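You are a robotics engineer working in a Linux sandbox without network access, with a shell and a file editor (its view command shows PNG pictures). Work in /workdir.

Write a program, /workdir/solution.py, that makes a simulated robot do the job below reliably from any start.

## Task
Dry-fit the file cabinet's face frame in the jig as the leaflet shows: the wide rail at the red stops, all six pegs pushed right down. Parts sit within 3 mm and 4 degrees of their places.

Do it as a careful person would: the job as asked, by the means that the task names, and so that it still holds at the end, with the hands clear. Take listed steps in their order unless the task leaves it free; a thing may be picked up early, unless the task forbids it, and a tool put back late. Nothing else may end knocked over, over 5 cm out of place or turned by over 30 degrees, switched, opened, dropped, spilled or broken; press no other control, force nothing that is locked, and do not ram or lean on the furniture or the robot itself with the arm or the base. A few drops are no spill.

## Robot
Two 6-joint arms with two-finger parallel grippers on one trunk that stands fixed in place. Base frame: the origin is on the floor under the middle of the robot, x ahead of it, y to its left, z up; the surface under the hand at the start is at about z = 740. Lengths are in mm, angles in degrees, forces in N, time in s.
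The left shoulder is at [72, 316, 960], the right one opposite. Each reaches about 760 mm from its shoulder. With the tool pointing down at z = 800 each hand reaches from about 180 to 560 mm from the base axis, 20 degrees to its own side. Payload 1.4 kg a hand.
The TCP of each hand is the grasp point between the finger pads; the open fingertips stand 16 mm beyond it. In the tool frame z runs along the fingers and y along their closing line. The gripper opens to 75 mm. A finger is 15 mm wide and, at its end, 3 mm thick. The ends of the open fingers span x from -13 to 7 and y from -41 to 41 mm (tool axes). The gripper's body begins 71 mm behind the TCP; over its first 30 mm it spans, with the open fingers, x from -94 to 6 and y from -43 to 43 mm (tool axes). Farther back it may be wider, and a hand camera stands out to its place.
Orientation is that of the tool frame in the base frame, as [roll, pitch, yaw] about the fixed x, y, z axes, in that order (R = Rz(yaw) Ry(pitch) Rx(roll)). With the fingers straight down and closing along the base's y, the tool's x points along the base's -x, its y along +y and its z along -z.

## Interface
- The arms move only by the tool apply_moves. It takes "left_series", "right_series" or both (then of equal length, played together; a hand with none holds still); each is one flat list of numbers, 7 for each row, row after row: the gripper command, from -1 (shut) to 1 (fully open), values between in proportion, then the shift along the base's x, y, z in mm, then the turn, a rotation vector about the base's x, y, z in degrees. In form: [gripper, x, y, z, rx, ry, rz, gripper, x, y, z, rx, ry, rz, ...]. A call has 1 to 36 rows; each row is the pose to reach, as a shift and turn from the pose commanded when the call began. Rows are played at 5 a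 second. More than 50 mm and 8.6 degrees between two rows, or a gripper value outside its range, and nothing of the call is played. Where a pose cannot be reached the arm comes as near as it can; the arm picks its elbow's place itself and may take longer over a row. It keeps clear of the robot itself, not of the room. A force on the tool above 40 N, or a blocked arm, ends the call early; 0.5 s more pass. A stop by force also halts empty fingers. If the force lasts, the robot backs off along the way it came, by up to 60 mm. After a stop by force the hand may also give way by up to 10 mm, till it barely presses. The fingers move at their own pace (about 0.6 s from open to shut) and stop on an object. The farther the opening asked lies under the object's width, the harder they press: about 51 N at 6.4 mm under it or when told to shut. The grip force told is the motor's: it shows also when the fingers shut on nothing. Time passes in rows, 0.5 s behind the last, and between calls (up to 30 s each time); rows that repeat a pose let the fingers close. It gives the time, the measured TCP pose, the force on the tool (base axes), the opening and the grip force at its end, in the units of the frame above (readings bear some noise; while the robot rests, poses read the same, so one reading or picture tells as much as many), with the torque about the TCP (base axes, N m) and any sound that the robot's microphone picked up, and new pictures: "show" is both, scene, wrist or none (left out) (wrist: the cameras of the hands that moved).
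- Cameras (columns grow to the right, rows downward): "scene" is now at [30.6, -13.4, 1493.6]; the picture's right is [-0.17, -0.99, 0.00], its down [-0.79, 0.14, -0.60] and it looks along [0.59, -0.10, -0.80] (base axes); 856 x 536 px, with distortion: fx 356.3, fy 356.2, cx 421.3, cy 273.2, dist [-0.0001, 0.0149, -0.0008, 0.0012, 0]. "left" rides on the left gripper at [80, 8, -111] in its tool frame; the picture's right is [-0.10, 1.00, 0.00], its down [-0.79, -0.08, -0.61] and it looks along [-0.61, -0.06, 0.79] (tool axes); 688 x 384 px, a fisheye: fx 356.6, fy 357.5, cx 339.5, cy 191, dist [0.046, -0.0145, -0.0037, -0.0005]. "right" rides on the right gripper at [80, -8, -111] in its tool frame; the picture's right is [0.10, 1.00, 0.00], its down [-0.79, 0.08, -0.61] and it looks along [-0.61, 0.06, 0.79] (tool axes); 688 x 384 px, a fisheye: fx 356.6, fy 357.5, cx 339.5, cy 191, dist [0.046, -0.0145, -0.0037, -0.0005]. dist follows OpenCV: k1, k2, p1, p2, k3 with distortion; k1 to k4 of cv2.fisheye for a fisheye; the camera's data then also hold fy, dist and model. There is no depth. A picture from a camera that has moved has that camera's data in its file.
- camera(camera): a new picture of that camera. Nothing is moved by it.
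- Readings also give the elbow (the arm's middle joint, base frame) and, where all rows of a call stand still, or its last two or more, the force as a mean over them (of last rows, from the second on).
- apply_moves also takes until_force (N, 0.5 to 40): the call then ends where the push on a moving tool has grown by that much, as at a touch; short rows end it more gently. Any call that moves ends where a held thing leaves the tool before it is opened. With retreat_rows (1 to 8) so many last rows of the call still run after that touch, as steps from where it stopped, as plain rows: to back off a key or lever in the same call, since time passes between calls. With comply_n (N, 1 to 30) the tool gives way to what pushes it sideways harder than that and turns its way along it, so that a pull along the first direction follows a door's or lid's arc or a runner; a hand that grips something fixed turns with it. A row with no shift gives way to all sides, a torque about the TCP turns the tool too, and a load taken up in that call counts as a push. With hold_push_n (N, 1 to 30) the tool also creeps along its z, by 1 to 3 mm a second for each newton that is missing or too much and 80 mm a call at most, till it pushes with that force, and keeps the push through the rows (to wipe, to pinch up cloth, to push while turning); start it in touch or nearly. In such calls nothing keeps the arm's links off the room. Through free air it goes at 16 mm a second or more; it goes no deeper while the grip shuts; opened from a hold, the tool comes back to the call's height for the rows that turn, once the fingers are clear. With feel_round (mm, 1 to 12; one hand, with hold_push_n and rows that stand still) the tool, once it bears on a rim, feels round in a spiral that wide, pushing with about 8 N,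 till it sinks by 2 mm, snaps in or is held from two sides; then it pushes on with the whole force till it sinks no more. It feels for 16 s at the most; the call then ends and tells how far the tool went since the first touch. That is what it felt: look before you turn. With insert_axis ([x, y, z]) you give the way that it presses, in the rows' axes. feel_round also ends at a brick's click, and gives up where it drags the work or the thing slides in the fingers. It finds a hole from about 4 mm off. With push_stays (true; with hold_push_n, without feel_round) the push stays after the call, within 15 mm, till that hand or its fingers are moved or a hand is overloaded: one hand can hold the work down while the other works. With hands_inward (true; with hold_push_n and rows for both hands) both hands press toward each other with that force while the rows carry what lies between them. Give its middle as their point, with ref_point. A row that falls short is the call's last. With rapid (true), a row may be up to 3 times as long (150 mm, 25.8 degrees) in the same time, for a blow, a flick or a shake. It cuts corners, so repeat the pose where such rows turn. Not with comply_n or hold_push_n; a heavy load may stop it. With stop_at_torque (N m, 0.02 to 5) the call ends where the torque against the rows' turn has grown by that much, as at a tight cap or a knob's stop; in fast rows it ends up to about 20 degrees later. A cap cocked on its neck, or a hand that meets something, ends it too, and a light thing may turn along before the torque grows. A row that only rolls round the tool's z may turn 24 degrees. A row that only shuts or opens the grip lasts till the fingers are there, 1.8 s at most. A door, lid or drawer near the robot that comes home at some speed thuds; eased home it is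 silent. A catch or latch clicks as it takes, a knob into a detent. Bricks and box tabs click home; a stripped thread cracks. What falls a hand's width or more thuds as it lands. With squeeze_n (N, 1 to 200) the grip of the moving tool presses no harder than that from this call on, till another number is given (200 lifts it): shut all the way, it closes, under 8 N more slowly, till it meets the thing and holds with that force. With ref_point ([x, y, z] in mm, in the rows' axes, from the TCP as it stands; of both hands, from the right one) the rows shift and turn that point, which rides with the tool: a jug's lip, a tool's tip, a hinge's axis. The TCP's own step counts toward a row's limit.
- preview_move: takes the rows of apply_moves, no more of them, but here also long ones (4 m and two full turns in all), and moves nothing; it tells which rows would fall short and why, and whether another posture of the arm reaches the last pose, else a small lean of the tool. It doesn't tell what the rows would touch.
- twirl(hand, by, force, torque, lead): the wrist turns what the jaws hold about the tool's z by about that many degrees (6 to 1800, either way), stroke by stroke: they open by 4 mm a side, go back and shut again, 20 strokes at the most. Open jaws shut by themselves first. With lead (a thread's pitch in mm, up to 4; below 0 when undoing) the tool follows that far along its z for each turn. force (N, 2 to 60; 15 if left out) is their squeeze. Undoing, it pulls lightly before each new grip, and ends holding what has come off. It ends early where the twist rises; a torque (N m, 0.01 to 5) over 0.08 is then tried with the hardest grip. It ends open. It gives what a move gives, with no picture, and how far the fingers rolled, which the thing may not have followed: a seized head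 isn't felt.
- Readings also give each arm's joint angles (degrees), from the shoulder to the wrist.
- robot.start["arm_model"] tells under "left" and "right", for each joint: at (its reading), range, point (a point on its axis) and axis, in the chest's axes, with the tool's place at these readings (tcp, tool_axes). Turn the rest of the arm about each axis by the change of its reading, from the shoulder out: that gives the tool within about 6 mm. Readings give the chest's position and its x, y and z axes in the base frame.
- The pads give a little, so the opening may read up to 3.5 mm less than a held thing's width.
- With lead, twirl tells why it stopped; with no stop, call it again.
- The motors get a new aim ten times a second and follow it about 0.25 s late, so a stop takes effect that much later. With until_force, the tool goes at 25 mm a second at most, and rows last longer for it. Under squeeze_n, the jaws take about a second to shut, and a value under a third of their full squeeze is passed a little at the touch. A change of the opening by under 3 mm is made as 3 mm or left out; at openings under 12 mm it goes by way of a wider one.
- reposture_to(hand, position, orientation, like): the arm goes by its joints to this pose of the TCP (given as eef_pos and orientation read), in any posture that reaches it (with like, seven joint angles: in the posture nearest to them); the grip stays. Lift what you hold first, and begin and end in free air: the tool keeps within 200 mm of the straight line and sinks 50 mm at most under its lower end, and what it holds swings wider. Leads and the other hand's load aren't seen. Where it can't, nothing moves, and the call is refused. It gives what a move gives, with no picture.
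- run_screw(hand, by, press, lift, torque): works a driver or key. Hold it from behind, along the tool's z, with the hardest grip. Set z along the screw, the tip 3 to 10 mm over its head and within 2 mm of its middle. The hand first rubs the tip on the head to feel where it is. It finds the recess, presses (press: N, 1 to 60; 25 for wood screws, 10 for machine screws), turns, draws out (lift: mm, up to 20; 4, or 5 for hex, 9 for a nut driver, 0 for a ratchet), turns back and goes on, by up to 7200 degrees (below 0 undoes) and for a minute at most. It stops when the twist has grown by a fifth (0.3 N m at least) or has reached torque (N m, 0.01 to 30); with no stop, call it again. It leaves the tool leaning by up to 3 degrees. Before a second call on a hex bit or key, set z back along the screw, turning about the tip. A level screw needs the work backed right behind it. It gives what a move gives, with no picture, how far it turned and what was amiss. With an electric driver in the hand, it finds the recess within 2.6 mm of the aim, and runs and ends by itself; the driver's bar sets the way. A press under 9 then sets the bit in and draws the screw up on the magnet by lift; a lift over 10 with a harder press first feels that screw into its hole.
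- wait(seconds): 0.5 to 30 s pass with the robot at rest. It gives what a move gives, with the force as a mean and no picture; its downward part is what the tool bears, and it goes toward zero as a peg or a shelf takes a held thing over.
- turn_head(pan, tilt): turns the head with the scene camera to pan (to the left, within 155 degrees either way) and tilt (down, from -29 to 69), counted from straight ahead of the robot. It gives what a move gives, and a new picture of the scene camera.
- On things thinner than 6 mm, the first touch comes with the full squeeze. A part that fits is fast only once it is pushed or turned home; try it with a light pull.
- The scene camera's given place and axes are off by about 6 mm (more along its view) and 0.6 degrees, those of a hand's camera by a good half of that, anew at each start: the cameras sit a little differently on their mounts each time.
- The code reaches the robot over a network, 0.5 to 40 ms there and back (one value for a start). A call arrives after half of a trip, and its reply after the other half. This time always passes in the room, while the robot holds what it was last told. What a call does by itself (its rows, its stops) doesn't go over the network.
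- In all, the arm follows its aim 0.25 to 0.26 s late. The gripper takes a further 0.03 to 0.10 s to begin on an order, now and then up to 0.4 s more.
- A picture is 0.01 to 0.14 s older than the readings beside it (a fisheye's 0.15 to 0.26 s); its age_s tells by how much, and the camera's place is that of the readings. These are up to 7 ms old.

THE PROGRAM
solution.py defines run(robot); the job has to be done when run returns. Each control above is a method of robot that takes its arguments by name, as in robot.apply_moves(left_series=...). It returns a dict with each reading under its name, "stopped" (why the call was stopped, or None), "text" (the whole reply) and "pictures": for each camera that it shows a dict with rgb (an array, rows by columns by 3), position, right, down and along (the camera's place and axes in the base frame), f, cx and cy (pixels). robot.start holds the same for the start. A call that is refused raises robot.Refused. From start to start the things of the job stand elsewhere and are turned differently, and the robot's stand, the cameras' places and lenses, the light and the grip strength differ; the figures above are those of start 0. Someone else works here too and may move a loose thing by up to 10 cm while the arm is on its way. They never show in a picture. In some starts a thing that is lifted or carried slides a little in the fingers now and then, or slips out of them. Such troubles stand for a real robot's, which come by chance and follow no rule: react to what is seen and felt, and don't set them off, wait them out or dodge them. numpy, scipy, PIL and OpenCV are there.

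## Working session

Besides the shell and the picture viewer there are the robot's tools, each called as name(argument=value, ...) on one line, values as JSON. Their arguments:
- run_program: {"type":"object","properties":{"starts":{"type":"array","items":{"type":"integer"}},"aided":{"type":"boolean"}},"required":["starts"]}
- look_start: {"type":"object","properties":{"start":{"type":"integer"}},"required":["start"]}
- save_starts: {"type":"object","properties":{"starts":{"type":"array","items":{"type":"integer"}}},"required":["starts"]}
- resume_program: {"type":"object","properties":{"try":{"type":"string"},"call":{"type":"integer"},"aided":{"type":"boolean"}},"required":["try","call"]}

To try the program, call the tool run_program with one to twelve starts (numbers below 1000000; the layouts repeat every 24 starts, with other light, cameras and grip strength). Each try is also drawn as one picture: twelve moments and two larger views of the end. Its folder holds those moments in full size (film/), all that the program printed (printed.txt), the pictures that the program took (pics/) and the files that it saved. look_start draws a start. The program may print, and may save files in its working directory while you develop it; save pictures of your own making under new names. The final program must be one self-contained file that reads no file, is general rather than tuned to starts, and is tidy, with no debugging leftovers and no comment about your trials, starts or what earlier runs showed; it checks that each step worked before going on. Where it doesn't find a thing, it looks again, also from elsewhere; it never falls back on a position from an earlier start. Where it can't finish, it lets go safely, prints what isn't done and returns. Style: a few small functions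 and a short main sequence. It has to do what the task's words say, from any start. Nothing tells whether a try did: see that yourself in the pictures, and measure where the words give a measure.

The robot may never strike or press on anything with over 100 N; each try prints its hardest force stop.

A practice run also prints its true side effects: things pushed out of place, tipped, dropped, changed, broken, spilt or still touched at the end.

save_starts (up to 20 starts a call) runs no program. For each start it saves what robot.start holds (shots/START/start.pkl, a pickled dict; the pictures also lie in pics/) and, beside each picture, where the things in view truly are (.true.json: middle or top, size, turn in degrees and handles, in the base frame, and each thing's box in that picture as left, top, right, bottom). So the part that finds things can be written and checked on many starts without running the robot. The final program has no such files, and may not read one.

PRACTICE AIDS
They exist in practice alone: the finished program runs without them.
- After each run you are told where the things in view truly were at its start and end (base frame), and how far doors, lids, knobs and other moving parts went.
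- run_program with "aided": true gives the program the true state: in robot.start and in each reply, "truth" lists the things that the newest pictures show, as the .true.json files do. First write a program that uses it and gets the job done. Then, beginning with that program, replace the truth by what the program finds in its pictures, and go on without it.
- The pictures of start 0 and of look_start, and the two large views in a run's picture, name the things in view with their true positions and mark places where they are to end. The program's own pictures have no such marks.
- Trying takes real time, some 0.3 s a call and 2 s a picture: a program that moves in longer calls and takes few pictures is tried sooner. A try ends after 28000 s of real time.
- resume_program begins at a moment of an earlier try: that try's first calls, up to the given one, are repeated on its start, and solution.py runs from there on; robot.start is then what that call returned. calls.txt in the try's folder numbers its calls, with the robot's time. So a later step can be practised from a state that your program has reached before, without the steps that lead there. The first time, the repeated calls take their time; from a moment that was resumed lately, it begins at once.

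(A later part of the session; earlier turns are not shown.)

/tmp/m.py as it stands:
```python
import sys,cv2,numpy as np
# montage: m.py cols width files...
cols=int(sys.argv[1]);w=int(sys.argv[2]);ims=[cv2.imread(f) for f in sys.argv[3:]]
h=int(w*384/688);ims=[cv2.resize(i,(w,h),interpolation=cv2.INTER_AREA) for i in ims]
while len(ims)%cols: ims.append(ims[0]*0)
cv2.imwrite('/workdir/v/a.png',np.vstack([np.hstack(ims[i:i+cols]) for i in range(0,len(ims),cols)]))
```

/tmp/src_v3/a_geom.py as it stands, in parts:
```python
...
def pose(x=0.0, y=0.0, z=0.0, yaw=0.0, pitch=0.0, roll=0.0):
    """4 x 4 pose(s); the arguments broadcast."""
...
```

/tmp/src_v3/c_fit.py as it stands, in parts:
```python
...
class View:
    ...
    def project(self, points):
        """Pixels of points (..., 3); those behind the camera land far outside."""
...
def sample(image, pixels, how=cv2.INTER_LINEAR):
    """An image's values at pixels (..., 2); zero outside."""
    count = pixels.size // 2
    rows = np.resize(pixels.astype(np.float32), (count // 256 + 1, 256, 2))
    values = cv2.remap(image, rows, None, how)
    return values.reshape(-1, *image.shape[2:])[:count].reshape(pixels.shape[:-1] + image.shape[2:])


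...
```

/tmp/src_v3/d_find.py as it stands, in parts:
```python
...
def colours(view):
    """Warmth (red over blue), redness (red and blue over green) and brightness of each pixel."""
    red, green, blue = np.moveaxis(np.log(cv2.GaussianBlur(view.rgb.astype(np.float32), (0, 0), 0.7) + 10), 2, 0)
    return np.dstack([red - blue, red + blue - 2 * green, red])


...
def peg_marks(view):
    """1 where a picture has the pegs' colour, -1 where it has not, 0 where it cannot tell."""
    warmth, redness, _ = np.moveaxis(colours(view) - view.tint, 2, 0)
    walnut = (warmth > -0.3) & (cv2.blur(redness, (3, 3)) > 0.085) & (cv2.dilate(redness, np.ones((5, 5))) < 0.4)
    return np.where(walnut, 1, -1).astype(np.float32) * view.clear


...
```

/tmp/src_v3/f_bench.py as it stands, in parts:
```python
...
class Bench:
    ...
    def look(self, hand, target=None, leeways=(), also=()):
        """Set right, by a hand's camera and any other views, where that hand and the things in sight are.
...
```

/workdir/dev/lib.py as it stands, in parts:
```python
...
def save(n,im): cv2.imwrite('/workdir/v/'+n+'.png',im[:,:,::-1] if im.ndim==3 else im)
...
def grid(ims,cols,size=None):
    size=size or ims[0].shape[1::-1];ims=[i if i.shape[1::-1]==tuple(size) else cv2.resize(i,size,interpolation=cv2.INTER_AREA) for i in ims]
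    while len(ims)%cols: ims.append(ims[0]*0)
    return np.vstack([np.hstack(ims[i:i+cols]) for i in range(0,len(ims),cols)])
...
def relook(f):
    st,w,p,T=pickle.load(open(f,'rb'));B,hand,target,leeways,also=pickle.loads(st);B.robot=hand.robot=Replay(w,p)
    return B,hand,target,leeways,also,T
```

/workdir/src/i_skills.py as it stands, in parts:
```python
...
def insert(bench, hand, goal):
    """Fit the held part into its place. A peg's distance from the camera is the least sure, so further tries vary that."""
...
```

run_program(starts=[23,47,71,95,119,143,41,65,29,53], aided=true)

```text
start 23: the program ran to its end; ended at 110 s after 50 calls; force stops 0; side effects: none; picture: runs/026_start23/film.png
truly, at the start (base frame, mm): maple stile middle [435.0, 235.0, 750.0], turned 0.0 degrees; maple stile middle [446.0, -404.0, 750.0], turned -4.0 degrees; wide maple rail middle [376.0, 316.0, 749.0], turned -87.0 degrees; narrow maple rail middle [404.0, -500.0, 749.0], turned -90.0 degrees; narrow maple rail middle [414.0, -591.0, 749.0], turned -90.0 degrees; walnut peg middle [171.0, 428.0, 760.0], turned 104.0 degrees; walnut peg middle [287.0, 405.0, 766.0], turned -90.0 degrees; walnut peg middle [329.0, 405.0, 766.0], turned -90.0 degrees; walnut peg middle [371.0, 405.0, 766.0], turned -90.0 degrees; walnut peg middle [413.0, 405.0, 766.0], turned -90.0 degrees; walnut peg middle [455.0, 405.0, 766.0], turned -90.0 degrees
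truly, at the end (base frame, mm): maple stile middle [435.0, 235.0, 750.0], turned 0.0 degrees; maple stile middle [446.0, -404.0, 750.0], turned -4.0 degrees; wide maple rail middle [376.0, 316.0, 749.0], turned -87.0 degrees; narrow maple rail middle [404.0, -500.0, 749.0], turned -90.0 degrees; narrow maple rail middle [414.0, -591.0, 749.0], turned -90.0 degrees; walnut peg middle [258.0, 15.0, 772.0], turned 112.0 degrees; walnut peg middle [287.0, 405.0, 766.0], turned -90.0 degrees; walnut peg middle [329.0, 405.0, 766.0], turned -90.0 degrees; walnut peg middle [371.0, 405.0, 766.0], turned -90.0 degrees; walnut peg middle [413.0, 405.0, 766.0], turned -90.0 degrees; walnut peg middle [455.0, 405.0, 766.0], turned -90.0 degrees
moved [256.07   7.06 772.5 ]

start 47: the program ran to its end; ended at 133 s after 59 calls; force stops 0; side effects: none; picture: runs/026_start47/film.png
truly, at the start (base frame, mm): maple stile middle [435.0, 235.0, 750.0], turned 0.0 degrees; maple stile middle [446.0, -404.0, 750.0], turned -4.0 degrees; wide maple rail middle [376.0, 316.0, 749.0], turned -87.0 degrees; narrow maple rail middle [404.0, -500.0, 749.0], turned -90.0 degrees; narrow maple rail middle [414.0, -591.0, 749.0], turned -90.0 degrees; walnut peg middle [171.0, 428.0, 760.0], turned 104.0 degrees; walnut peg middle [287.0, 405.0, 766.0], turned -90.0 degrees; walnut peg middle [329.0, 405.0, 766.0], turned -90.0 degrees; walnut peg middle [371.0, 405.0, 766.0], turned -90.0 degrees; walnut peg middle [413.0, 405.0, 766.0], turned -90.0 degrees; walnut peg middle [455.0, 405.0, 766.0], turned -90.0 degrees
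truly, at the end (base frame, mm): maple stile middle [435.0, 235.0, 750.0], turned 0.0 degrees; maple stile middle [446.0, -404.0, 750.0], turned -4.0 degrees; wide maple rail middle [376.0, 316.0, 749.0], turned -87.0 degrees; narrow maple rail middle [404.0, -500.0, 749.0], turned -90.0 degrees; narrow maple rail middle [414.0, -591.0, 749.0], turned -90.0 degrees; walnut peg middle [257.0, 13.0, 772.0], turned 102.0 degrees; walnut peg middle [287.0, 405.0, 766.0], turned -90.0 degrees; walnut peg middle [329.0, 405.0, 766.0], turned -90.0 degrees; walnut peg middle [371.0, 405.0, 766.0], turned -90.0 degrees; walnut peg middle [413.0, 405.0, 766.0], turned -90.0 degrees; walnut peg middle [455.0, 405.0, 766.0], turned -90.0 degrees
moved [257.09  19.63 772.5 ]

start 71: the program ran to its end; ended at 113 s after 50 calls; force stops 0; side effects: none; picture: runs/026_start71/film.png
truly, at the start (base frame, mm): maple stile middle [435.0, 235.0, 750.0], turned 0.0 degrees; maple stile middle [446.0, -404.0, 750.0], turned -4.0 degrees; wide maple rail middle [376.0, 316.0, 749.0], turned -87.0 degrees; narrow maple rail middle [404.0, -500.0, 749.0], turned -90.0 degrees; narrow maple rail middle [414.0, -591.0, 749.0], turned -90.0 degrees; walnut peg middle [171.0, 428.0, 760.0], turned 104.0 degrees; walnut peg middle [287.0, 405.0, 766.0], turned -90.0 degrees; walnut peg middle [329.0, 405.0, 766.0], turned -90.0 degrees; walnut peg middle [371.0, 405.0, 766.0], turned -90.0 degrees; walnut peg middle [413.0, 405.0, 766.0], turned -90.0 degrees; walnut peg middle [455.0, 405.0, 766.0], turned -90.0 degrees
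truly, at the end (base frame, mm): maple stile middle [435.0, 235.0, 750.0], turned 0.0 degrees; maple stile middle [446.0, -404.0, 750.0], turned -4.0 degrees; wide maple rail middle [376.0, 316.0, 749.0], turned -87.0 degrees; narrow maple rail middle [404.0, -500.0, 749.0], turned -90.0 degrees; narrow maple rail middle [414.0, -591.0, 749.0], turned -90.0 degrees; walnut peg middle [256.0, 14.0, 772.0], turned 102.0 degrees; walnut peg middle [287.0, 405.0, 766.0], turned -90.0 degrees; walnut peg middle [329.0, 405.0, 766.0], turned -90.0 degrees; walnut peg middle [371.0, 405.0, 766.0], turned -90.0 degrees; walnut peg middle [413.0, 405.0, 766.0], turned -90.0 degrees; walnut peg middle [455.0, 405.0, 766.0], turned -90.0 degrees
moved [255.68  16.01 772.5 ]

start 95: the program ran to its end; ended at 142 s after 64 calls; force stops 0; side effects: none; picture: runs/026_start95/film.png
truly, at the start (base frame, mm): maple stile middle [435.0, 235.0, 750.0], turned 0.0 degrees; maple stile middle [446.0, -404.0, 750.0], turned -4.0 degrees; wide maple rail middle [376.0, 316.0, 749.0], turned -87.0 degrees; narrow maple rail middle [404.0, -500.0, 749.0], turned -90.0 degrees; narrow maple rail middle [414.0, -591.0, 749.0], turned -90.0 degrees; walnut peg middle [171.0, 428.0, 760.0], turned 104.0 degrees; walnut peg middle [287.0, 405.0, 766.0], turned -90.0 degrees; walnut peg middle [329.0, 405.0, 766.0], turned -90.0 degrees; walnut peg middle [371.0, 405.0, 766.0], turned -90.0 degrees; walnut peg middle [413.0, 405.0, 766.0], turned -90.0 degrees; walnut peg middle [455.0, 405.0, 766.0], turned -90.0 degrees
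truly, at the end (base frame, mm): maple stile middle [435.0, 235.0, 750.0], turned 0.0 degrees; maple stile middle [446.0, -404.0, 750.0], turned -4.0 degrees; wide maple rail middle [376.0, 316.0, 749.0], turned -87.0 degrees; narrow maple rail middle [404.0, -500.0, 749.0], turned -90.0 degrees; narrow maple rail middle [414.0, -591.0, 749.0], turned -90.0 degrees; walnut peg middle [257.0, 15.0, 772.0], turned 111.0 degrees; walnut peg middle [287.0, 405.0, 766.0], turned -90.0 degrees; walnut peg middle [329.0, 405.0, 766.0], turned -90.0 degrees; walnut peg middle [371.0, 405.0, 766.0], turned -90.0 degrees; walnut peg middle [413.0, 405.0, 766.0], turned -90.0 degrees; walnut peg middle [455.0, 405.0, 766.0], turned -90.0 degrees
moved [255.44   8.32 772.5 ]

start 119: the program ran to its end; ended at 160 s after 66 calls; force stops 0; side effects: none; picture: runs/026_start119/film.png
truly, at the start (base frame, mm): maple stile middle [435.0, 235.0, 750.0], turned 0.0 degrees; maple stile middle [446.0, -404.0, 750.0], turned -4.0 degrees; wide maple rail middle [376.0, 316.0, 749.0], turned -87.0 degrees; narrow maple rail middle [404.0, -500.0, 749.0], turned -90.0 degrees; narrow maple rail middle [414.0, -591.0, 749.0], turned -90.0 degrees; walnut peg middle [171.0, 428.0, 760.0], turned 104.0 degrees; walnut peg middle [287.0, 405.0, 766.0], turned -90.0 degrees; walnut peg middle [329.0, 405.0, 766.0], turned -90.0 degrees; walnut peg middle [371.0, 405.0, 766.0], turned -90.0 degrees; walnut peg middle [413.0, 405.0, 766.0], turned -90.0 degrees; walnut peg middle [455.0, 405.0, 766.0], turned -90.0 degrees
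truly, at the end (base frame, mm): maple stile middle [435.0, 235.0, 750.0], turned 0.0 degrees; maple stile middle [446.0, -404.0, 750.0], turned -4.0 degrees; wide maple rail middle [376.0, 316.0, 749.0], turned -87.0 degrees; narrow maple rail middle [404.0, -500.0, 749.0], turned -90.0 degrees; narrow maple rail middle [414.0, -591.0, 749.0], turned -90.0 degrees; walnut peg middle [258.0, 13.0, 772.0], turned 32.0 degrees; walnut peg middle [287.0, 405.0, 766.0], turned -90.0 degrees; walnut peg middle [329.0, 405.0, 766.0], turned -90.0 degrees; walnut peg middle [371.0, 405.0, 766.0], turned -90.0 degrees; walnut peg middle [413.0, 405.0, 766.0], turned -90.0 degrees; walnut peg middle [455.0, 405.0, 766.0], turned -90.0 degrees
a move of the left arm was refused: row 4 steps farther than a row can; nothing moved
moved [256.04  24.73 772.5 ]

start 143: the program ran to its end; ended at 195 s after 81 calls; force stops 0; side effects: none; picture: runs/026_start143/film.png
truly, at the start (base frame, mm): maple stile middle [435.0, 235.0, 750.0], turned 0.0 degrees; maple stile middle [446.0, -404.0, 750.0], turned -4.0 degrees; wide maple rail middle [376.0, 316.0, 749.0], turned -87.0 degrees; narrow maple rail middle [404.0, -500.0, 749.0], turned -90.0 degrees; narrow maple rail middle [414.0, -591.0, 749.0], turned -90.0 degrees; walnut peg middle [171.0, 428.0, 760.0], turned 104.0 degrees; walnut peg middle [287.0, 405.0, 766.0], turned -90.0 degrees; walnut peg middle [329.0, 405.0, 766.0], turned -90.0 degrees; walnut peg middle [371.0, 405.0, 766.0], turned -90.0 degrees; walnut peg middle [413.0, 405.0, 766.0], turned -90.0 degrees; walnut peg middle [455.0, 405.0, 766.0], turned -90.0 degrees
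truly, at the end (base frame, mm): maple stile middle [435.0, 235.0, 750.0], turned 0.0 degrees; maple stile middle [446.0, -404.0, 750.0], turned -4.0 degrees; wide maple rail middle [376.0, 316.0, 749.0], turned -87.0 degrees; narrow maple rail middle [404.0, -500.0, 749.0], turned -90.0 degrees; narrow maple rail middle [414.0, -591.0, 749.0], turned -90.0 degrees; walnut peg middle [258.0, 12.0, 772.0], turned 102.0 degrees; walnut peg middle [287.0, 405.0, 766.0], turned -90.0 degrees; walnut peg middle [329.0, 405.0, 766.0], turned -90.0 degrees; walnut peg middle [371.0, 405.0, 766.0], turned -90.0 degrees; walnut peg middle [413.0, 405.0, 766.0], turned -90.0 degrees; walnut peg middle [455.0, 405.0, 766.0], turned -90.0 degrees
moved [255.38  12.96 772.5 ]

start 41: the program ran to its end; ended at 123 s after 50 calls; force stops 0; side effects: none; picture: runs/026_start41/film.png
truly, at the start (base frame, mm): maple stile middle [436.0, 293.0, 750.0], turned 1.0 degrees; maple stile middle [460.0, -359.0, 750.0], turned 1.0 degrees; wide maple rail middle [437.0, 375.0, 749.0], turned -92.0 degrees; narrow maple rail middle [384.0, -433.0, 749.0], turned -90.0 degrees; narrow maple rail middle [418.0, -551.0, 749.0], turned -83.0 degrees; walnut peg middle [160.0, 469.0, 760.0], turned 33.0 degrees; walnut peg middle [287.0, 455.0, 766.0], turned -90.0 degrees; walnut peg middle [329.0, 455.0, 766.0], turned -90.0 degrees; walnut peg middle [391.0, 429.0, 760.0], turned 148.0 degrees; walnut peg middle [413.0, 455.0, 766.0], turned -90.0 degrees; walnut peg middle [455.0, 455.0, 766.0], turned -90.0 degrees
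truly, at the end (base frame, mm): maple stile middle [436.0, 293.0, 750.0], turned 1.0 degrees; maple stile middle [460.0, -359.0, 750.0], turned 1.0 degrees; wide maple rail middle [437.0, 375.0, 749.0], turned -92.0 degrees; narrow maple rail middle [384.0, -433.0, 749.0], turned -90.0 degrees; narrow maple rail middle [418.0, -551.0, 749.0], turned -83.0 degrees; walnut peg middle [256.0, 65.0, 772.0], turned -117.0 degrees; thin back panel middle [405.0, -830.0, 791.0], turned 0.0 degrees; plywood partition middle [325.0, -890.0, 794.0], turned -90.0 degrees
no hand can move the peg from where it is
moved [255.59  73.03 772.5 ]

start 65: the program ran to its end; ended at 110 s after 47 calls; force stops 0; side effects: none; picture: runs/026_start65/film.png
truly, at the start (base frame, mm): maple stile middle [436.0, 293.0, 750.0], turned 1.0 degrees; maple stile middle [460.0, -359.0, 750.0], turned 1.0 degrees; wide maple rail middle [437.0, 375.0, 749.0], turned -92.0 degrees; narrow maple rail middle [384.0, -433.0, 749.0], turned -90.0 degrees; narrow maple rail middle [418.0, -551.0, 749.0], turned -83.0 degrees; walnut peg middle [160.0, 469.0, 760.0], turned 33.0 degrees; walnut peg middle [287.0, 455.0, 766.0], turned -90.0 degrees; walnut peg middle [329.0, 455.0, 766.0], turned -90.0 degrees; walnut peg middle [391.0, 429.0, 760.0], turned 148.0 degrees; walnut peg middle [413.0, 455.0, 766.0], turned -90.0 degrees; walnut peg middle [455.0, 455.0, 766.0], turned -90.0 degrees
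truly, at the end (base frame, mm): maple stile middle [436.0, 293.0, 750.0], turned 1.0 degrees; maple stile middle [460.0, -359.0, 750.0], turned 1.0 degrees; wide maple rail middle [437.0, 375.0, 749.0], turned -92.0 degrees; narrow maple rail middle [384.0, -433.0, 749.0], turned -90.0 degrees; narrow maple rail middle [418.0, -551.0, 749.0], turned -83.0 degrees; walnut peg middle [253.0, 65.0, 772.0], turned -128.0 degrees; thin back panel middle [405.0, -830.0, 791.0], turned 0.0 degrees
moved [256.35  56.98 772.5 ]

start 29: the program ran to its end; ended at 107 s after 45 calls; force stops 0; side effects: none; picture: runs/026_start29/film.png
truly, at the start (base frame, mm): maple stile middle [403.0, 243.0, 750.0], turned 3.0 degrees; maple stile middle [384.0, -399.0, 750.0], turned -2.0 degrees; wide maple rail middle [453.0, 327.0, 749.0], turned -92.0 degrees; narrow maple rail middle [370.0, -468.0, 749.0], turned -92.0 degrees; narrow maple rail middle [413.0, -584.0, 749.0], turned 85.0 degrees; walnut peg middle [176.0, 455.0, 760.0], turned 1.0 degrees; walnut peg middle [240.0, 472.0, 760.0], turned -79.0 degrees; walnut peg middle [329.0, 405.0, 766.0], turned -90.0 degrees; walnut peg middle [371.0, 405.0, 766.0], turned -90.0 degrees; walnut peg middle [413.0, 405.0, 766.0], turned -90.0 degrees; walnut peg middle [455.0, 405.0, 766.0], turned -90.0 degrees
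truly, at the end (base frame, mm): maple stile middle [403.0, 243.0, 750.0], turned 3.0 degrees; maple stile middle [384.0, -399.0, 750.0], turned -2.0 degrees; wide maple rail middle [453.0, 327.0, 749.0], turned -92.0 degrees; narrow maple rail middle [370.0, -468.0, 749.0], turned -92.0 degrees; narrow maple rail middle [413.0, -584.0, 749.0], turned 85.0 degrees; walnut peg middle [255.0, 16.0, 772.0], turned -140.0 degrees; walnut peg middle [371.0, 405.0, 766.0], turned -90.0 degrees
moved [254.8   21.67 772.5 ]

start 53: the program ran to its end; ended at 235 s after 90 calls; force stops 0; side effects: none; picture: runs/026_start53/film.png
truly, at the start (base frame, mm): maple stile middle [403.0, 243.0, 750.0], turned 3.0 degrees; maple stile middle [384.0, -399.0, 750.0], turned -2.0 degrees; wide maple rail middle [453.0, 327.0, 749.0], turned -92.0 degrees; narrow maple rail middle [370.0, -468.0, 749.0], turned -92.0 degrees; narrow maple rail middle [413.0, -584.0, 749.0], turned 85.0 degrees; walnut peg middle [176.0, 455.0, 760.0], turned 1.0 degrees; walnut peg middle [240.0, 472.0, 760.0], turned -79.0 degrees; walnut peg middle [329.0, 405.0, 766.0], turned -90.0 degrees; walnut peg middle [371.0, 405.0, 766.0], turned -90.0 degrees; walnut peg middle [413.0, 405.0, 766.0], turned -90.0 degrees; walnut peg middle [455.0, 405.0, 766.0], turned -90.0 degrees
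truly, at the end (base frame, mm): maple stile middle [403.0, 243.0, 750.0], turned 3.0 degrees; maple stile middle [384.0, -399.0, 750.0], turned -2.0 degrees; wide maple rail middle [453.0, 327.0, 749.0], turned -92.0 degrees; narrow maple rail middle [370.0, -468.0, 749.0], turned -92.0 degrees; narrow maple rail middle [413.0, -584.0, 749.0], turned 85.0 degrees; walnut peg middle [258.0, 18.0, 772.0], turned -130.0 degrees; walnut peg middle [240.0, 472.0, 760.0], turned -79.0 degrees; walnut peg middle [329.0, 405.0, 766.0], turned -90.0 degrees; walnut peg middle [371.0, 405.0, 766.0], turned -90.0 degrees; walnut peg middle [413.0, 405.0, 766.0], turned -90.0 degrees; walnut peg middle [455.0, 405.0, 766.0], turned -90.0 degrees
no hand can move the peg from where it is
a move of the left arm was refused: row 15 steps farther than a row can; nothing moved
the peg is not where it was
moved [256.2    3.25 772.5 ]
```

```bash
cd /workdir; for s in 119 53 143; do echo == $s; grep -v -E "in sight|anchors|^(time|left_|right_|chest|head)" runs/026_start$s/log.txt | cut -c1-150 | grep -v -E "^(l|r) [12] lag" | grep -v -E "^find_|pic" | head -70; done
```

```text
== 119
route [0.13]
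l 32 lag [0.3 0.8 -1.1 0.16 0.15 -0.4 ] F [2.4 5.1 3.5] 75.0 [130. 541. 999.]
route [0.07]
r 28 lag [1.3 0.2 -0.4 -0.22 0.03 0.1 ] F [-2.9 6.3 -5.6] 75.0 [131. -540. 1000.]
route [0.04]
r 29 lag [-0.5 0.4 0.7 0.23 -0.16 -0.5 ] F [-1.9 -1.4 -1. ] 75.0 [340. -250. 931.]
look right [1.16 8.18 -0.66 1.57 4.31 -2.32] jig 0.90/146 holder 0.79/12 stile 0.95/43 stile 0.95/66 wide r 0.88/34 narrow 0.99/50 narrow 1.00/58
route [0.03]
r 28 lag [0.32 0. -0.71 -0.28 0.08 0.12] F [-0.5 -2.9 1.6] 75.0 [130. -540. 999.]
route [0.04]
l 32 lag [-0.1 0.3 0.4 -0.05 -0.3 -0.1 ] F [-2. 0.9 -0.7] 75.0 [340. 250. 930.]
look left [0.97 11.32 -0.09 -3.13 2.03 -1.08] jig 0.89/154 holder 0.76/67 stile 0.95/50 stile 0.85/126 wide r 0.97/25 narrow 0.93/13 narrow 0.97/21
easiest 0 0.44
route [-0.0]
l 20 lag [0.68 -0.14 2.07 -0.03 -0.34 -0.49] F [-0.2 0.1 0.4] 75.0 [348. 362. 868.]
look left [1.19 6.01 2.01 -3.89 0.83 -1.45] jig 1.00/52 holder 0.73/112 stile 0.95/119 wide r 1.00/22
 peg? [329.05 416.13 766.03] 1.0 0.8 0.92 27.45
 peg? [456.1 416. 766.1] 1.0 0.79 0.97 32.61
 peg? [286.74 416.37 766.05] 1.0 0.71 0.99 18.96
 peg? [413.78 416.01 766.04] 1.0 0.71 0.96 28.78
 peg? [371.74 416.04 766.03] 1.0 0.67 0.8 30.24
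easiest 0 0.44
route [-0.0]
l 20 lag [-0.55 -0.08 -0.58 0.05 0.26 -0.28] F [5.5 3.1 0.2] 75.0 [267. 388. 887.]
look left [7.19 1.34 3.71 -3.48 -1.66 -1.44] jig 0.98/12 holder 0.89/90 stile 0.95/41 wide r 1.00/46 peg 0.79/11 peg 0.86/5 peg 0.53/12 peg 0.98/13 pe
easiest 0 0.37
route [0.0]
l 20 lag [-0.6 -0.85 -0.01 0.39 -0.07 -0.25] F [-0.4 -1.2 -0.3] 75.0 [290. 443. 888.]
look left [8.67 1.87 4.46 -3.41 -2. -1.38] holder 0.98/56 stile 1.00/21 wide r 0.88/39 peg 0.75/9 peg 0.94/10 peg 0.87/11
easiest 0 0.46
route [0.0]
l 20 lag [-0.91 -1.04 0.89 -0.16 -0.05 0.24] F [-8.3 -1.2 -1.1] 75.0 [409. 416. 866.]
look left [2.32 8.12 2. -4.14 0.55 -1.28] jig 0.84/36 holder 1.00/51 stile 0.99/115 wide r 0.72/47 peg 0.98/14 peg 0.66/15 peg 0.71/13
easiest 0 0.55
route [0.0]
l 20 lag [-0.67 0.5 0.12 -0.1 0.25 -0.52] F [2.2 2. 1. ] 75.0 [261. 312. 901.]
look left [5.45 4.19 4.52 -3.56 -1.84 -1.53] jig 0.94/91 holder 0.81/77 stile 0.95/74 wide r 0.96/72 peg 0.48/6 peg 1.00/11 peg 1.00/11 peg 0.73/12
easiest 0 0.47
route [0.0]
l 21 lag [-1.17 0.26 1.06 -0.14 0.12 0.26] F [-6.7 0. -1.7] 75.0 [409. 257. 867.]
look left [-1.04 12.08 1.81 -3.34 2.12 -1.22] jig 0.95/127 holder 0.82/77 stile 0.78/47 wide r 1.00/65 peg 0.72/13 peg 0.75/13 peg 0.82/12
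 peg? [165.85 442.7 745.98] 0.0 0.42 0.46 31.1
 peg? [176.85 433.46 760.01] 1.0 0.25 0.24 32.29
easiest 0 0.51
route [0.0]
l 20 lag [0.62 0.3 -0.15 0.31 -0.09 -0.04] F [6.3 1. -0.5] 75.0 [224. 152. 901.]
look left [3.28 13.69 5.92 -3.22 1.82 -0.11] jig 0.66/122 stile 0.86/41
 peg? [165.53 443.03 745.96] 0.0 0.39 0.49 29.32
 peg? [176.85 433.46 760.01] 1.0 0.25 0.24 32.29
easiest 0 0.45
route [0.0]
l 20 lag [1.07 -0.58 0.93 -0.28 -0.32 0.04] F [8. -3. 0.1] 75.0 [410. 96. 867.]
look left [-0.96 17.22 -1.14 -1.65 3.3 -1.2 ] jig 0.92/91 holder 0.77/49 stile 0.98/159 wide r 0.96/50 peg 0.76/11 peg 1.00/11 peg 1.00/11
 peg? [165.53 443.03 745.96] 0.0 0.39 0.49 29.32
 peg? [176.85 433.46 760.01] 1.0 0.25 0.24 32.29
easiest 0 0.51
route [0.0]
l 20 lag [0.61 0.87 -1.31 0.51 -0. 0.17] F [3.2 -0.5 -1.1] 75.0 [224. -7. 900.]
look left [2.2 20.85 0.76 -0.97 2.84 -0.99] jig 0.88/120 stile 0.97/16
 peg? [169.95 439.61 760.02] 1.0 0.81 0.79 33.85
survey [array([445., -394., 740.]), array([435., 246., 740.]), array([376., 327., 740.]), array([413., -579., 740.]), array([403., -489., 740.]), arra
plan peg [169.95 439.61 760.02] 0.06 0 place 1 20 0.03 0.03 to [256.04 24.73 772.5 ] tool [-0.17 -0.3 -0.94] [-0.34 0.01 -0.94]
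route [10558.39, 1622.43, 761.41, 5387.04, 3745.41, 1354.75]
l 34 lag [-0.29 -0.09 0.72 -0.21 0.27 -0.23] F [-0.1 0.9 -0.1] 27.7 [267. 312. 881.]
TROUBLE a move of the left arm was refused: row 4 steps farther than a row can; nothing moved call 40
route [0.03]
l 28 lag [1.51 -0.33 0.04 0.25 -0.05 0.04] F [-0.5 -4.8 -3.5] 27.7 [132. 540. 1000.]
survey [array([445., -394., 740.]), array([435., 246., 740.]), array([376., 327., 740.]), array([413., -579., 740.]), array([403., -489., 740.]), arra
plan peg [169.95 439.61 760.02] 0.06 0 place 1 20 0.03 0.03 to [256.04 24.73 772.5 ] tool [-0.12 -0.32 -0.94] [-0.34 0.01 -0.94]
route [0.03]
== 53
route [0.17]
l 32 lag [0.9 0.2 -0.2 0.5 -0.08 -0.4 ] F [-0.6 -6.6 -3.6] 74.9 [131. 540. 1000.]
route [0.09]
r 34 lag [1.63 -0.17 -0.28 -0.09 0.05 0.29] F [-1.2 0.9 -1. ] 74.9 [284. -382. 952.]
r 10 lag [0.4 0.7 0. -0.06 -0.13 0.3 ] F [-1.9 6.8 -5.2] 74.9 [130. -539. 1000.]
route [0.04]
r 29 lag [-0.9 -1.3 -0.2 0.08 0.12 -0.4 ] F [-7.8 -0.5 -3.3] 74.9 [339. -251. 930.]
look right [0.77 -11.96 0.44 -2.6 -0.97 0.6 ] jig 0.93/122 holder 0.64/8 stile 0.91/84 stile 0.95/60 wide r 0.94/30 narrow 1.00/50 narrow 1.00/49
route [0.07]
r 34 lag [-0.28 0.12 -0.05 -0.54 0.11 -0.05] F [-1.2 3.7 -2.5] 74.9 [169. -491. 976.]
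r 3 lag [0.89 0.29 -0.77 -0.31 0.08 -0.09] F [0.2 6.6 -4.5] 74.9 [131. -540. 999.]
route [0.04]
l 32 lag [-1.9 1. -0.1 -0.08 0.12 0. ] F [-3.1 1.3 -0.5] 74.9 [338. 251. 930.]
look left [-0.08 -12.62 -1.84 -1.05 -2.27 2.51] jig 0.90/126 holder 0.66/68 stile 0.93/48 stile 0.85/123 wide r 0.89/46 narrow 0.70/12 narrow 0.81/7
easiest 0 0.43
route [0.0]
l 20 lag [0.06 -0.27 2.33 -0.1 -0.09 -0.18] F [0.6 0.1 0.9] 74.9 [330. 361. 868.]
look left [1.05 -10.93 -0.08 0.1 -2.8 2.48] jig 0.98/79 holder 0.74/97 stile 0.93/91 wide r 0.97/20
 peg? [413.29 393.88 766. ] 1.0 0.8 1.0 29.09
 peg? [329.05 393.13 766.02] 1.0 0.79 0.84 30.48
 peg? [455.05 393.69 766.02] 1.0 0.73 0.94 29.96
 peg? [371.23 393.5 766.04] 1.0 0.72 0.7 30.85
 peg? [239.2 461.04 760.03] 1.0 0.8 0.87 33.86
easiest 0 0.44
route [-0.0]
l 20 lag [-0.83 -0.03 -0.3 -0.01 0.22 -0.18] F [1.7 0.3 -0.3] 74.9 [252. 354. 888.]
look left [-0.03 -6.2 1.42 1.24 -2.31 2.37] holder 0.86/106 stile 0.96/20 wide r 0.98/33 peg 1.00/13 peg 0.76/12 peg 0.83/11 peg 0.85/12 peg 1.00/19
easiest 0 0.37
route [0.0]
l 20 lag [0.26 -1.08 -0.26 -0.01 -0.29 -0.26] F [-1.1 -1.8 -0.8] 74.9 [276. 410. 888.]
look left [0.11 -4.86 2.12 1.3 -2.2 2.47] holder 0.91/100 wide r 0.77/29 peg 1.00/13 peg 0.75/11 peg 0.87/12 peg 0.79/12 peg 1.00/20
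easiest 0 0.45
route [-0.0]
l 20 lag [-1.05 0.27 1.51 -0.32 0.06 0.38] F [-7.9 -3.5 -0.7] 74.9 [408. 396. 867.]
look left [2.03 -8.44 1.59 0.14 -2.48 2.63] jig 0.96/42 holder 0.97/52 stile 0.97/114 wide r 1.00/57 peg 0.81/14 peg 0.96/14 peg 0.71/13
easiest 0 0.53
route [0.0]
l 21 lag [0.87 1.78 -0.76 0.36 -0.11 -0.23] F [1.9 1.1 1. ] 74.9 [261. 293. 900.]
look left [-1.79 -5.75 2.8 0.07 -2.1 1.94] jig 0.94/92 holder 0.83/78 stile 0.98/78 wide r 0.77/63 peg 1.00/11 peg 0.49/8 peg 1.00/11 peg 0.69/11
easiest 0 0.48
route [0.0]
l 21 lag [-1.59 0.06 1.05 -0.31 0.14 0.33] F [-9.3 1. -1.5] 74.9 [408. 236. 867.]
look left [1.03 -10.19 0.68 -0.72 -2.39 2.61] jig 0.85/127 holder 0.81/81 stile 0.88/53 wide r 1.00/70 peg 0.76/12 peg 0.82/12 peg 0.85/19
easiest 0 0.51
route [0.0]
l 20 lag [1.03 0.31 -0.44 0.38 -0.15 -0.37] F [0.8 0. 0. ] 74.9 [225. 131. 900.]
look left [1.98 -11.43 -2.23 -0.39 -1.64 2.49] jig 0.72/124 stile 0.82/46
 peg? [140.55 98.77 760.01] 1.0 0.25 0.5 5.74
 peg? [142.34 118.41 759.95] 1.0 0.25 0.44 7.45
 peg? [140.84 122.65 760.01] 1.0 0.25 0.61 6.39
survey [array([384., -409., 740.]), array([403., 232., 740.]), array([452., 316., 740.]), array([370., -480., 740.]), array([414., -595., 740.]), arra
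plan peg [140.84 122.65 760.01] 44.34 0 place 1 20 44.08 0.26 to [256.2 3.25 772.5 ] tool [-0.71 -0. -0.71] [-0.55 -0.44 -0.71]
TROUBLE no hand can move the peg from where it is call 34
route [0.08]
l 34 lag [1.25 -0.5 -0.27 -0.74 -0.08 0.29] F [1.1 2.5 0.5] 74.9 [195. 448. 913.]
l 10 lag [2.56 -0.68 -0.03 0.46 -0.16 0.1 ] F [-0.6 -3.3 -2.6] 74.9 [132. 539. 1000.]
easiest 1 1.26
route [0.03]
r 34 lag [-0.09 -1.24 0.91 -0.11 0.11 -0.36] F [1.4 -1.5 1. ] 74.9 [287. -287. 892.]
r 18 lag [1.58 -0.85 0.71 -0.12 -0.28 -0.13] F [-2.6 -4.4 1.4] 74.9 [250. 14. 798.]
look right [3.56 -13.15 -3.13 -2.29 -2.75 0.71] jig 0.98/96 holder 0.25/37 stile 0.96/27 wide r 0.98/29 peg 1.00/10 peg 1.00/10 peg 0.97/10
 peg? [357.93 387.37 780.01] 1.0 0.27 0.49 24.75
 peg? [316.67 383.86 780. ] 1.0 0.27 0.22 24.89
easiest 0 0.51
route [0.03]
r 34 lag [0.28 1.25 -0.61 0.06 -0.17 0.57] F [-3.3 -0.2 -1.4] 74.9 [311. -328. 888.]
r 22 lag [1.43 -0.01 -0.33 0.05 -0.27 0.13] F [-1. 6.3 -3.6] 74.9 [131. -540. 999.]
route [0.04]
l 32 lag [-0.29 -0.64 0.15 -0.16 0.33 -0.17] F [-4.5 -0.5 -0.5] 74.9 [330. 361. 866.]
look left [0.72 -9.01 0.11 0.01 -2.64 2.71] jig 0.99/72 holder 0.85/83 stile 0.95/91 wide r 0.98/19 peg 0.98/13 peg 0.35/14 peg 1.00/12 peg 0.43/14 pe
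== 143
route [0.18]
l 34 lag [-0.14 0.35 -1. 0.01 0.02 -0.38] F [-1. -4.4 -2.6] 75.0 [139. 537. 992.]
route [0.07]
r 28 lag [0.2 0.2 -0.3 -0.19 -0.07 -0. ] F [0. 4.7 -4.3] 75.0 [130. -540. 1000.]
route [0.04]
r 29 lag [-0.6 -0.7 0.1 0.17 -0.38 -0.3 ] F [-0.9 -0.2 -0.5] 75.0 [339. -251. 930.]
look right [0.27 -2.65 -0.42 1.26 4.21 -2.37] jig 0.93/134 holder 0.72/10 stile 0.94/44 stile 0.94/58 wide r 0.86/32 narrow 0.99/50 narrow 1.00/58
route [0.03]
r 32 lag [0.68 -0.68 0.07 -0.39 -0.19 0.17] F [1.4 1.9 -1.8] 75.0 [131. -541. 1000.]
route [0.04]
l 32 lag [-0.5 0.6 0.4 -0.02 -0.1 -0. ] F [-5.2 1.5 -1.4] 75.0 [340. 251. 930.]
look left [-0.12 0.19 -0.52 -3.14 2.15 -1.01] jig 0.91/149 holder 0.69/67 stile 0.96/52 stile 0.86/127 wide r 0.93/27 narrow 0.82/12 narrow 0.95/20
easiest 0 0.43
route [0.0]
l 20 lag [-0.17 -0.64 2.29 -0.09 -0.1 -0.53] F [2.5 -0.3 0.9] 75.0 [329. 371. 868.]
look left [0.85 -5.73 1.11 -4.02 0.56 -1.27] jig 0.98/81 holder 0.68/96 stile 0.93/83 wide r 0.97/26
 peg? [454.37 404.17 766.02] 1.0 0.81 0.91 30.01
 peg? [328.56 404.22 766.03] 1.0 0.8 0.67 28.51
 peg? [370.6 404.13 766.05] 1.0 0.8 0.74 31.64
 peg? [412.56 404.33 765.98] 1.0 0.8 0.89 31.0
 peg? [285.73 403.37 766. ] 1.0 0.73 0.9 20.18
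easiest 0 0.44
route [0.0]
l 20 lag [-0.03 -0.02 0.07 0.17 0.15 -0.29] F [1.8 2.1 0.2] 75.0 [252. 366. 888.]
look left [6.02 -10.15 4.72 -3.47 -2.02 -1.04] holder 0.81/104 stile 0.36/4 wide r 0.98/35 peg 0.89/12 peg 0.65/13 peg 0.88/13 peg 0.89/13 peg 0.45/11
easiest 0 0.37
route [0.0]
l 20 lag [1.05 -1.25 -0.37 0.24 -0.23 0.03] F [-0.2 -1.7 -0.7] 75.0 [275. 420. 888.]
look left [7.44 -8.92 5.28 -3.46 -2.39 -1.02] holder 0.97/92 wide r 0.81/33 peg 0.89/7 peg 0.90/11 peg 0.80/12 peg 1.00/13 peg 0.83/10
easiest 0 0.46
route [-0.0]
l 20 lag [-1.04 0.14 1.31 -0.27 0.06 0.3 ] F [-8.1 -3.4 -0.5] 75.0 [391. 428. 867.]
look left [1.49 -4.64 0.86 -4.19 0.31 -1.14] jig 1.00/51 holder 0.95/42 stile 0.98/121 wide r 0.90/50 peg 0.88/14 peg 0.71/13 peg 0.79/14
easiest 0 0.53
route [0.0]
l 20 lag [-0.74 0.05 -0.35 -0.2 0.22 -0.44] F [4.2 2.7 0.3] 75.0 [254. 296. 900.]
look left [5.79 -7.23 6.11 -3.47 -1.86 -0.78] jig 0.84/59 holder 0.82/76 stile 0.93/106 wide r 1.00/93 peg 1.00/11 peg 0.74/12 peg 1.00/11
easiest 0 0.47
route [0.0]
l 21 lag [-1.81 -0.26 0.53 -0.13 0.12 0.22] F [-7.5 0.4 0.5] 75.0 [390. 267. 867.]
look left [-1.58 -0.24 1.27 -3.45 1.97 -1.07] jig 0.98/113 holder 0.76/61 stile 0.96/21 wide r 0.90/60 peg 1.00/14 peg 0.88/13 peg 0.71/14
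easiest 0 0.51
route [-0.0]
l 20 lag [0.61 1.38 -0.53 0.25 -0.05 0.13] F [6.4 -1.1 0. ] 75.0 [228. 137. 900.]
look left [1.83 1.66 5.92 -3.26 1.71 -0.35] jig 0.81/174 stile 0.83/57 wide r 0.68/3
easiest 0 0.44
route [-0.0]
l 20 lag [-0.49 -0.21 0.95 -0.3 0.16 0.36] F [-3.7 1.6 -0.4] 75.0 [391. 107. 867.]
look left [-1.55 5.75 -0.16 -1.91 3.2 -1. ] jig 0.97/58 holder 0.74/51 stile 0.99/96 wide r 0.95/45 peg 1.00/12 peg 1.00/12 peg 1.00/11 peg 0.87/6
easiest 0 0.51
route [0.0]
l 20 lag [0.83 0.97 -1.57 0.57 0.09 -0.06] F [3. -2.9 -0.7] 75.0 [219. -14. 899.]
look left [3.27 7.53 1.95 -1.28 2.8 -0.36] jig 0.88/219 holder 0.88/17 stile 0.93/58 stile 1.00/23 wide r 1.00/22
easiest 0 0.59
route [0.0]
l 25 lag [-1.51 0.26 -1.65 0.39 0.39 0.17] F [-0.4 -0.9 -1.3] 75.0 [414. 113. 834.]
look left [-2.17 4.48 -3.79 -1.27 2.79 -1.91] jig 0.95/209 stile 0.98/12 stile 0.78/41
easiest 1 0.59
route [0.03]
l 34 lag [1.08 -1.38 -0.89 -0.09 -0.03 -0.46] F [-4.7 -5.1 -3.6] 75.0 [211. 481. 944.]
l 14 lag [0.78 -0.06 -0.33 0.32 -0.1 -0.37] F [-1.1 -3.4 -2.8] 75.0 [132. 541. 1000.]
route [0.03]
r 34 lag [-0.4 -0.56 -0.16 0.33 0.47 -0.41] F [-2.8 0. -2.1] 75.0 [228. -334. 922.]
r 18 lag [-0.33 -0.9 0.56 0.19 0.24 -0.47] F [-2.3 -4.8 -1.1] 75.0 [288. -209. 889.]
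look right [0.11 -13.78 -7.74 -1.06 3.86 -2.15] jig 0.93/92 holder 0.94/11 stile 1.00/47 stile 0.94/14 wide r 1.00/8 narrow 0.90/3 peg 0.69/4
easiest 1 0.46
route [0.0]
r 20 lag [-0.94 -0.21 1.41 -0.03 -0.22 0.46] F [-9.1 -0.6 -0.9] 75.0 [429. -250. 868.]
look right [-2.73 -4.09 -4.41 0.92 4.3 -2.03] jig 0.93/199 stile 0.85/28 stile 0.79/5
easiest 1 0.79
```

```bash
cd /workdir; python /tmp/m.py 2 700 runs/026_start53/o00[5678]_0.jpg; grep -v -E "in sight|anchors|^(time|left_|right_|chest|head)" runs/026_start53/log.txt | cut -c1-150 | grep -v -E "^(l|r) [0-9]+ lag" | grep -v -E "^find_|route \[-?0|easiest" | sed -n '34,100p'
```

```text
 peg? [357.93 387.37 780.01] 1.0 0.27 0.49 24.75
 peg? [316.67 383.86 780. ] 1.0 0.27 0.22 24.89
look left [0.72 -9.01 0.11 0.01 -2.64 2.71] jig 0.99/72 holder 0.85/83 stile 0.95/91 wide r 0.98/19 peg 0.98/13 peg 0.35/14 peg 1.00/12 peg 0.43/14 pe
 pic 13
look left [-0.12 -5.18 1.4 0.92 -2.34 2.36] holder 0.86/104 stile 0.99/21 wide r 0.99/34 peg 0.94/12 peg 0.83/12 peg 1.00/12 peg 0.81/12 peg 1.00/20
 pic 14
 peg? [170.71 449.45 746. ] 0.0 0.55 0.52 28.03
 peg? [166.83 455.69 746. ] 0.0 0.49 0.66 28.05
survey [array([384., -409., 740.]), array([403., 231., 740.]), array([453., 315., 740.]), array([370., -480., 740.]), array([414., -595., 740.]), arra
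plan peg [166.83 455.69 746. ] 6.78 0 place 0 20 6.65 0.13 to [417.39 -159.92 772.5 ] tool [0.35 -0.54 -0.77] [0.06 -0.76 -0.64]
route [459.88, 266.97, 4590.18, 8448.36, 4881.67, 4804.45]
TROUBLE a move of the left arm was refused: row 15 steps farther than a row can; nothing moved call 52
 pic 15
survey [array([384., -409., 740.]), array([403., 231., 740.]), array([453., 315., 740.]), array([370., -480., 740.]), array([414., -595., 740.]), arra
plan peg [166.83 455.69 746. ] 6.78 0 place 0 20 6.65 0.13 to [417.39 -159.92 772.5 ] tool [0.35 -0.54 -0.77] [0.06 -0.76 -0.64]
 target 0.26 [-1.86 2.51 -0.23 0. -0. -1.55]
look left [-4.42 -2.6 -2.67 1.71 -0.52 2.55] holder 0.59/21 peg 0.79/29
 pic 16
TROUBLE the peg is not where it was call 59
 pic 17
look left [-3.17 -6.49 -0.61 1.73 -2.77 2.41] holder 0.43/33 peg 1.00/21
 pic 18
 peg? [174.17 443.13 760.03] 1.0 0.8 0.72 45.3
survey [array([384., -409., 740.]), array([403., 231., 740.]), array([453., 315., 740.]), array([370., -480., 740.]), array([414., -595., 740.]), arra
plan peg [174.17 443.13 760.03] 0.02 0 place 1 20 0.0 0.01 to [256.2 3.25 772.5 ] tool [-0.16 -0.06 -0.98] [0.06 0.16 -0.98]
 target 1.0 [0.86 0.6 0.08 0. 0. 0. ]
look left [0.39 -7.08 -2.61 1.36 -2.7 2.61] jig 0.92/65 holder 0.74/32 stile 0.99/54 wide r 0.99/48 peg 1.00/26 peg* 1.00/25
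 pic 19
gripped [0.22 0.04 0.33 -0.05 -0.04 0.02] 10.6
 target 0.91 [-0.68 -0.92 -0.09 -4.63 1.87 -0.04]
look left [-6.4 -14.01 -5.61 -1.91 -1.02 2.63] jig 0.80/88 stile 1.00/34 narrow 0.91/17 narrow 0.85/14 peg* 0.91/14
 pic 20
lowered [0.67 1.48 1.84 0.33 -0.25 -0.02]
TRUTH [258.0, 18.0, 772.0] -130.0 0 [752.0, 792.0] est [256.2 3.25 772.5 ] 148.55 jig [381.84 -90.83]
```

View /workdir/v/a.png

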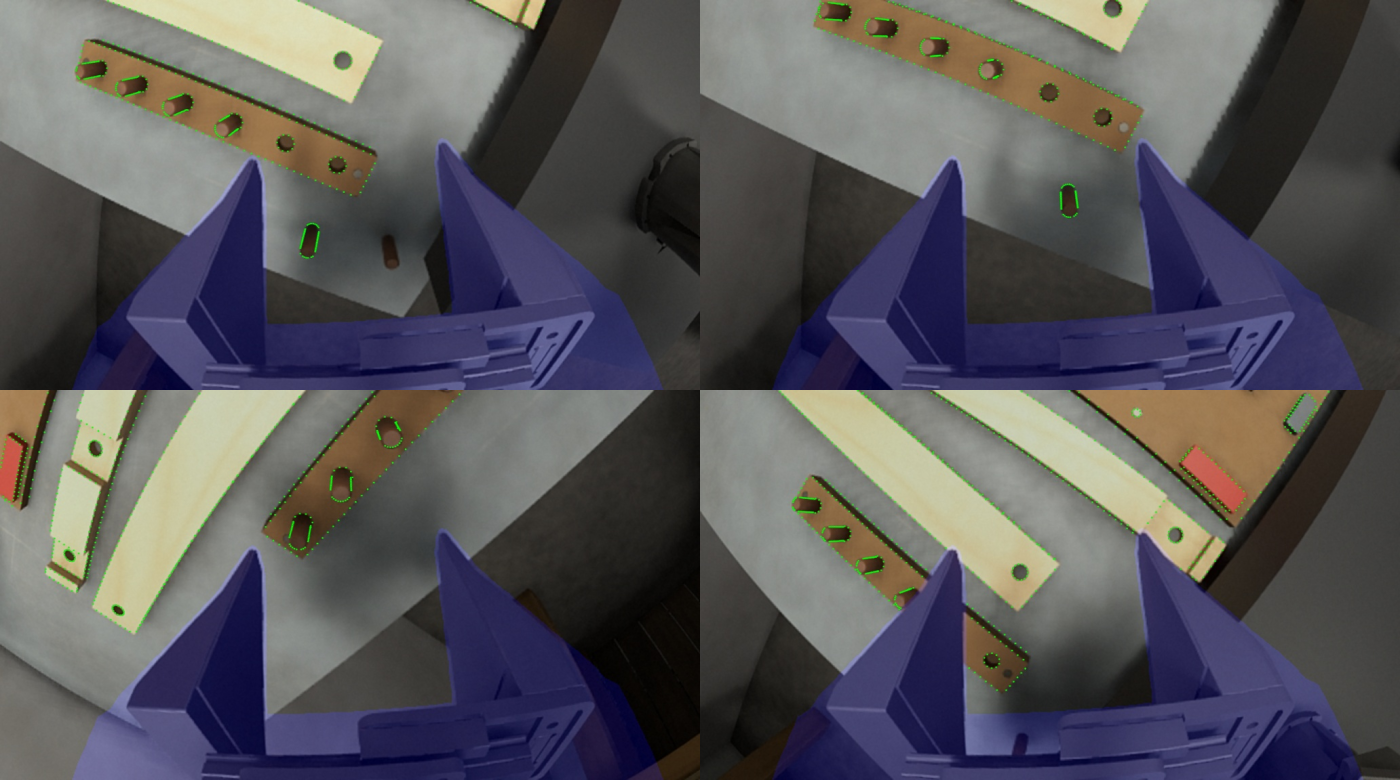

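```bash
cd /workdir; cat > /tmp/t10.py <<'E'
import sys; sys.path.insert(0,'/workdir/dev')
import lib; from lib import *
lib.show=lambda *a:None
ims=[]
for f in sys.argv[1:]:
    B,hand,target,lee,also,T=relook(f)
    v=B.look(hand)
    m=peg_marks(v);c=colours(v)-v.tint
    for t in T:
        if 'peg' in t['name']:
            u=v.project(np.array(t['centre'])+[0,B.jig.pose[1,3]-np.round((B.jig.pose[1,3]-20)/50)*50-20,0.])
            print(t['centre'],u,sample(np.float32(v.rgb),u[None]),sample(np.float32(c),u[None]),sample(m,u[None]))
    ims+=[v.rgb,np.uint8(np.dstack([m*100+120]*3))]
save('a',grid(ims,2))
E
python /tmp/t10.py runs/026_start53/look005.pkl runs/026_start53/look014.pkl runs/026_start143/look005.pkl
```

```text
 anchors 0.89 226.55 
look left [-0.03 -6.2 1.42 1.24 -2.31 2.37] holder 0.86/106 stile 0.96/20 wide r 0.98/33 peg 1.00/13 peg 0.76/12 peg 0.83/11 peg 0.85/12 peg 1.00/19
[176.0, 455.0, 760.0] [380.81 246.92] [[35.   22.08 13.92]] [[ 0.02  0.17 -1.38]] [1.]
[240.0, 472.0, 760.0] [303.43 235.31] [[49.14 32.31 22.01]] [[ 0.02  0.18 -1.13]] [1.]
[329.0, 405.0, 766.0] [226.13 122.43] [[83.06 54.19 35.  ]] [[ 0.14  0.15 -0.66]] [1.]
[371.0, 405.0, 766.0] [177.49 102.29] [[76.72 49.5  33.72]] [[ 0.11  0.19 -0.73]] [1.]
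[413.0, 405.0, 766.0] [133.04  84.16] [[68.84 44.9  30.91]] [[ 0.08  0.18 -0.83]] [1.]
[455.0, 405.0, 766.0] [93.62 68.3 ] [[67.01 42.49 28.57]] [[ 0.11  0.2  -0.85]] [1.]
 anchors 0.87 227.81 
look left [-0.12 -5.18 1.4 0.92 -2.34 2.36] holder 0.86/104 stile 0.99/21 wide r 0.99/34 peg 0.94/12 peg 0.83/12 peg 1.00/12 peg 0.81/12 peg 1.00/20
[176.0, 455.0, 760.0] [384.35 249.66] [[29.97 18.66 12.09]] [[ 0.01  0.18 -1.52]] [1.]
[240.0, 472.0, 760.0] [306.78 238.84] [[41.88 25.91 17.22]] [[ 0.05  0.2  -1.25]] [1.]
[329.0, 405.0, 766.0] [228.16 126.76] [[69.36 44.52 28.04]] [[ 0.14  0.15 -0.82]] [1.]
[371.0, 405.0, 766.0] [178.83 106.84] [[64.73 41.29 25.26]] [[ 0.16  0.14 -0.89]] [1.]
[413.0, 405.0, 766.0] [133.69  88.84] [[58.73 37.47 24.69]] [[ 0.11  0.17 -0.98]] [1.]
[455.0, 405.0, 766.0] [93.62 73.08] [[58.41 36.98 23.7 ]] [[ 0.12  0.18 -0.98]] [1.]
 anchors 0.8 201.83 
look left [6.02 -10.15 4.72 -3.47 -2.02 -1.04] holder 0.81/104 stile 0.36/4 wide r 0.98/35 peg 0.89/12 peg 0.65/13 peg 0.88/13 peg 0.89/13 peg 0.45/11
[171.0, 428.0, 760.0] [404.77 222.37] [[34.78 21.78 13.71]] [[-0.02  0.18 -1.36]] [1.]
[287.0, 405.0, 766.0] [278.28 140.83] [[86.38 53.86 35.14]] [[ 0.1   0.17 -0.61]] [1.]
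[329.0, 405.0, 766.0] [225.65 118.81] [[76.09 49.03 31.94]] [[ 0.07  0.15 -0.72]] [1.]
[371.0, 405.0, 766.0] [175.88  98.34] [[70.46 44.02 29.77]] [[ 0.06  0.19 -0.78]] [1.]
[413.0, 405.0, 766.0] [130.6   80.03] [[69.67 43.26 28.83]] [[ 0.08  0.18 -0.79]] [1.]
[455.0, 405.0, 766.0] [90.65 64.15] [[63.77 38.77 25.14]] [[ 0.09  0.19 -0.87]] [1.]
```

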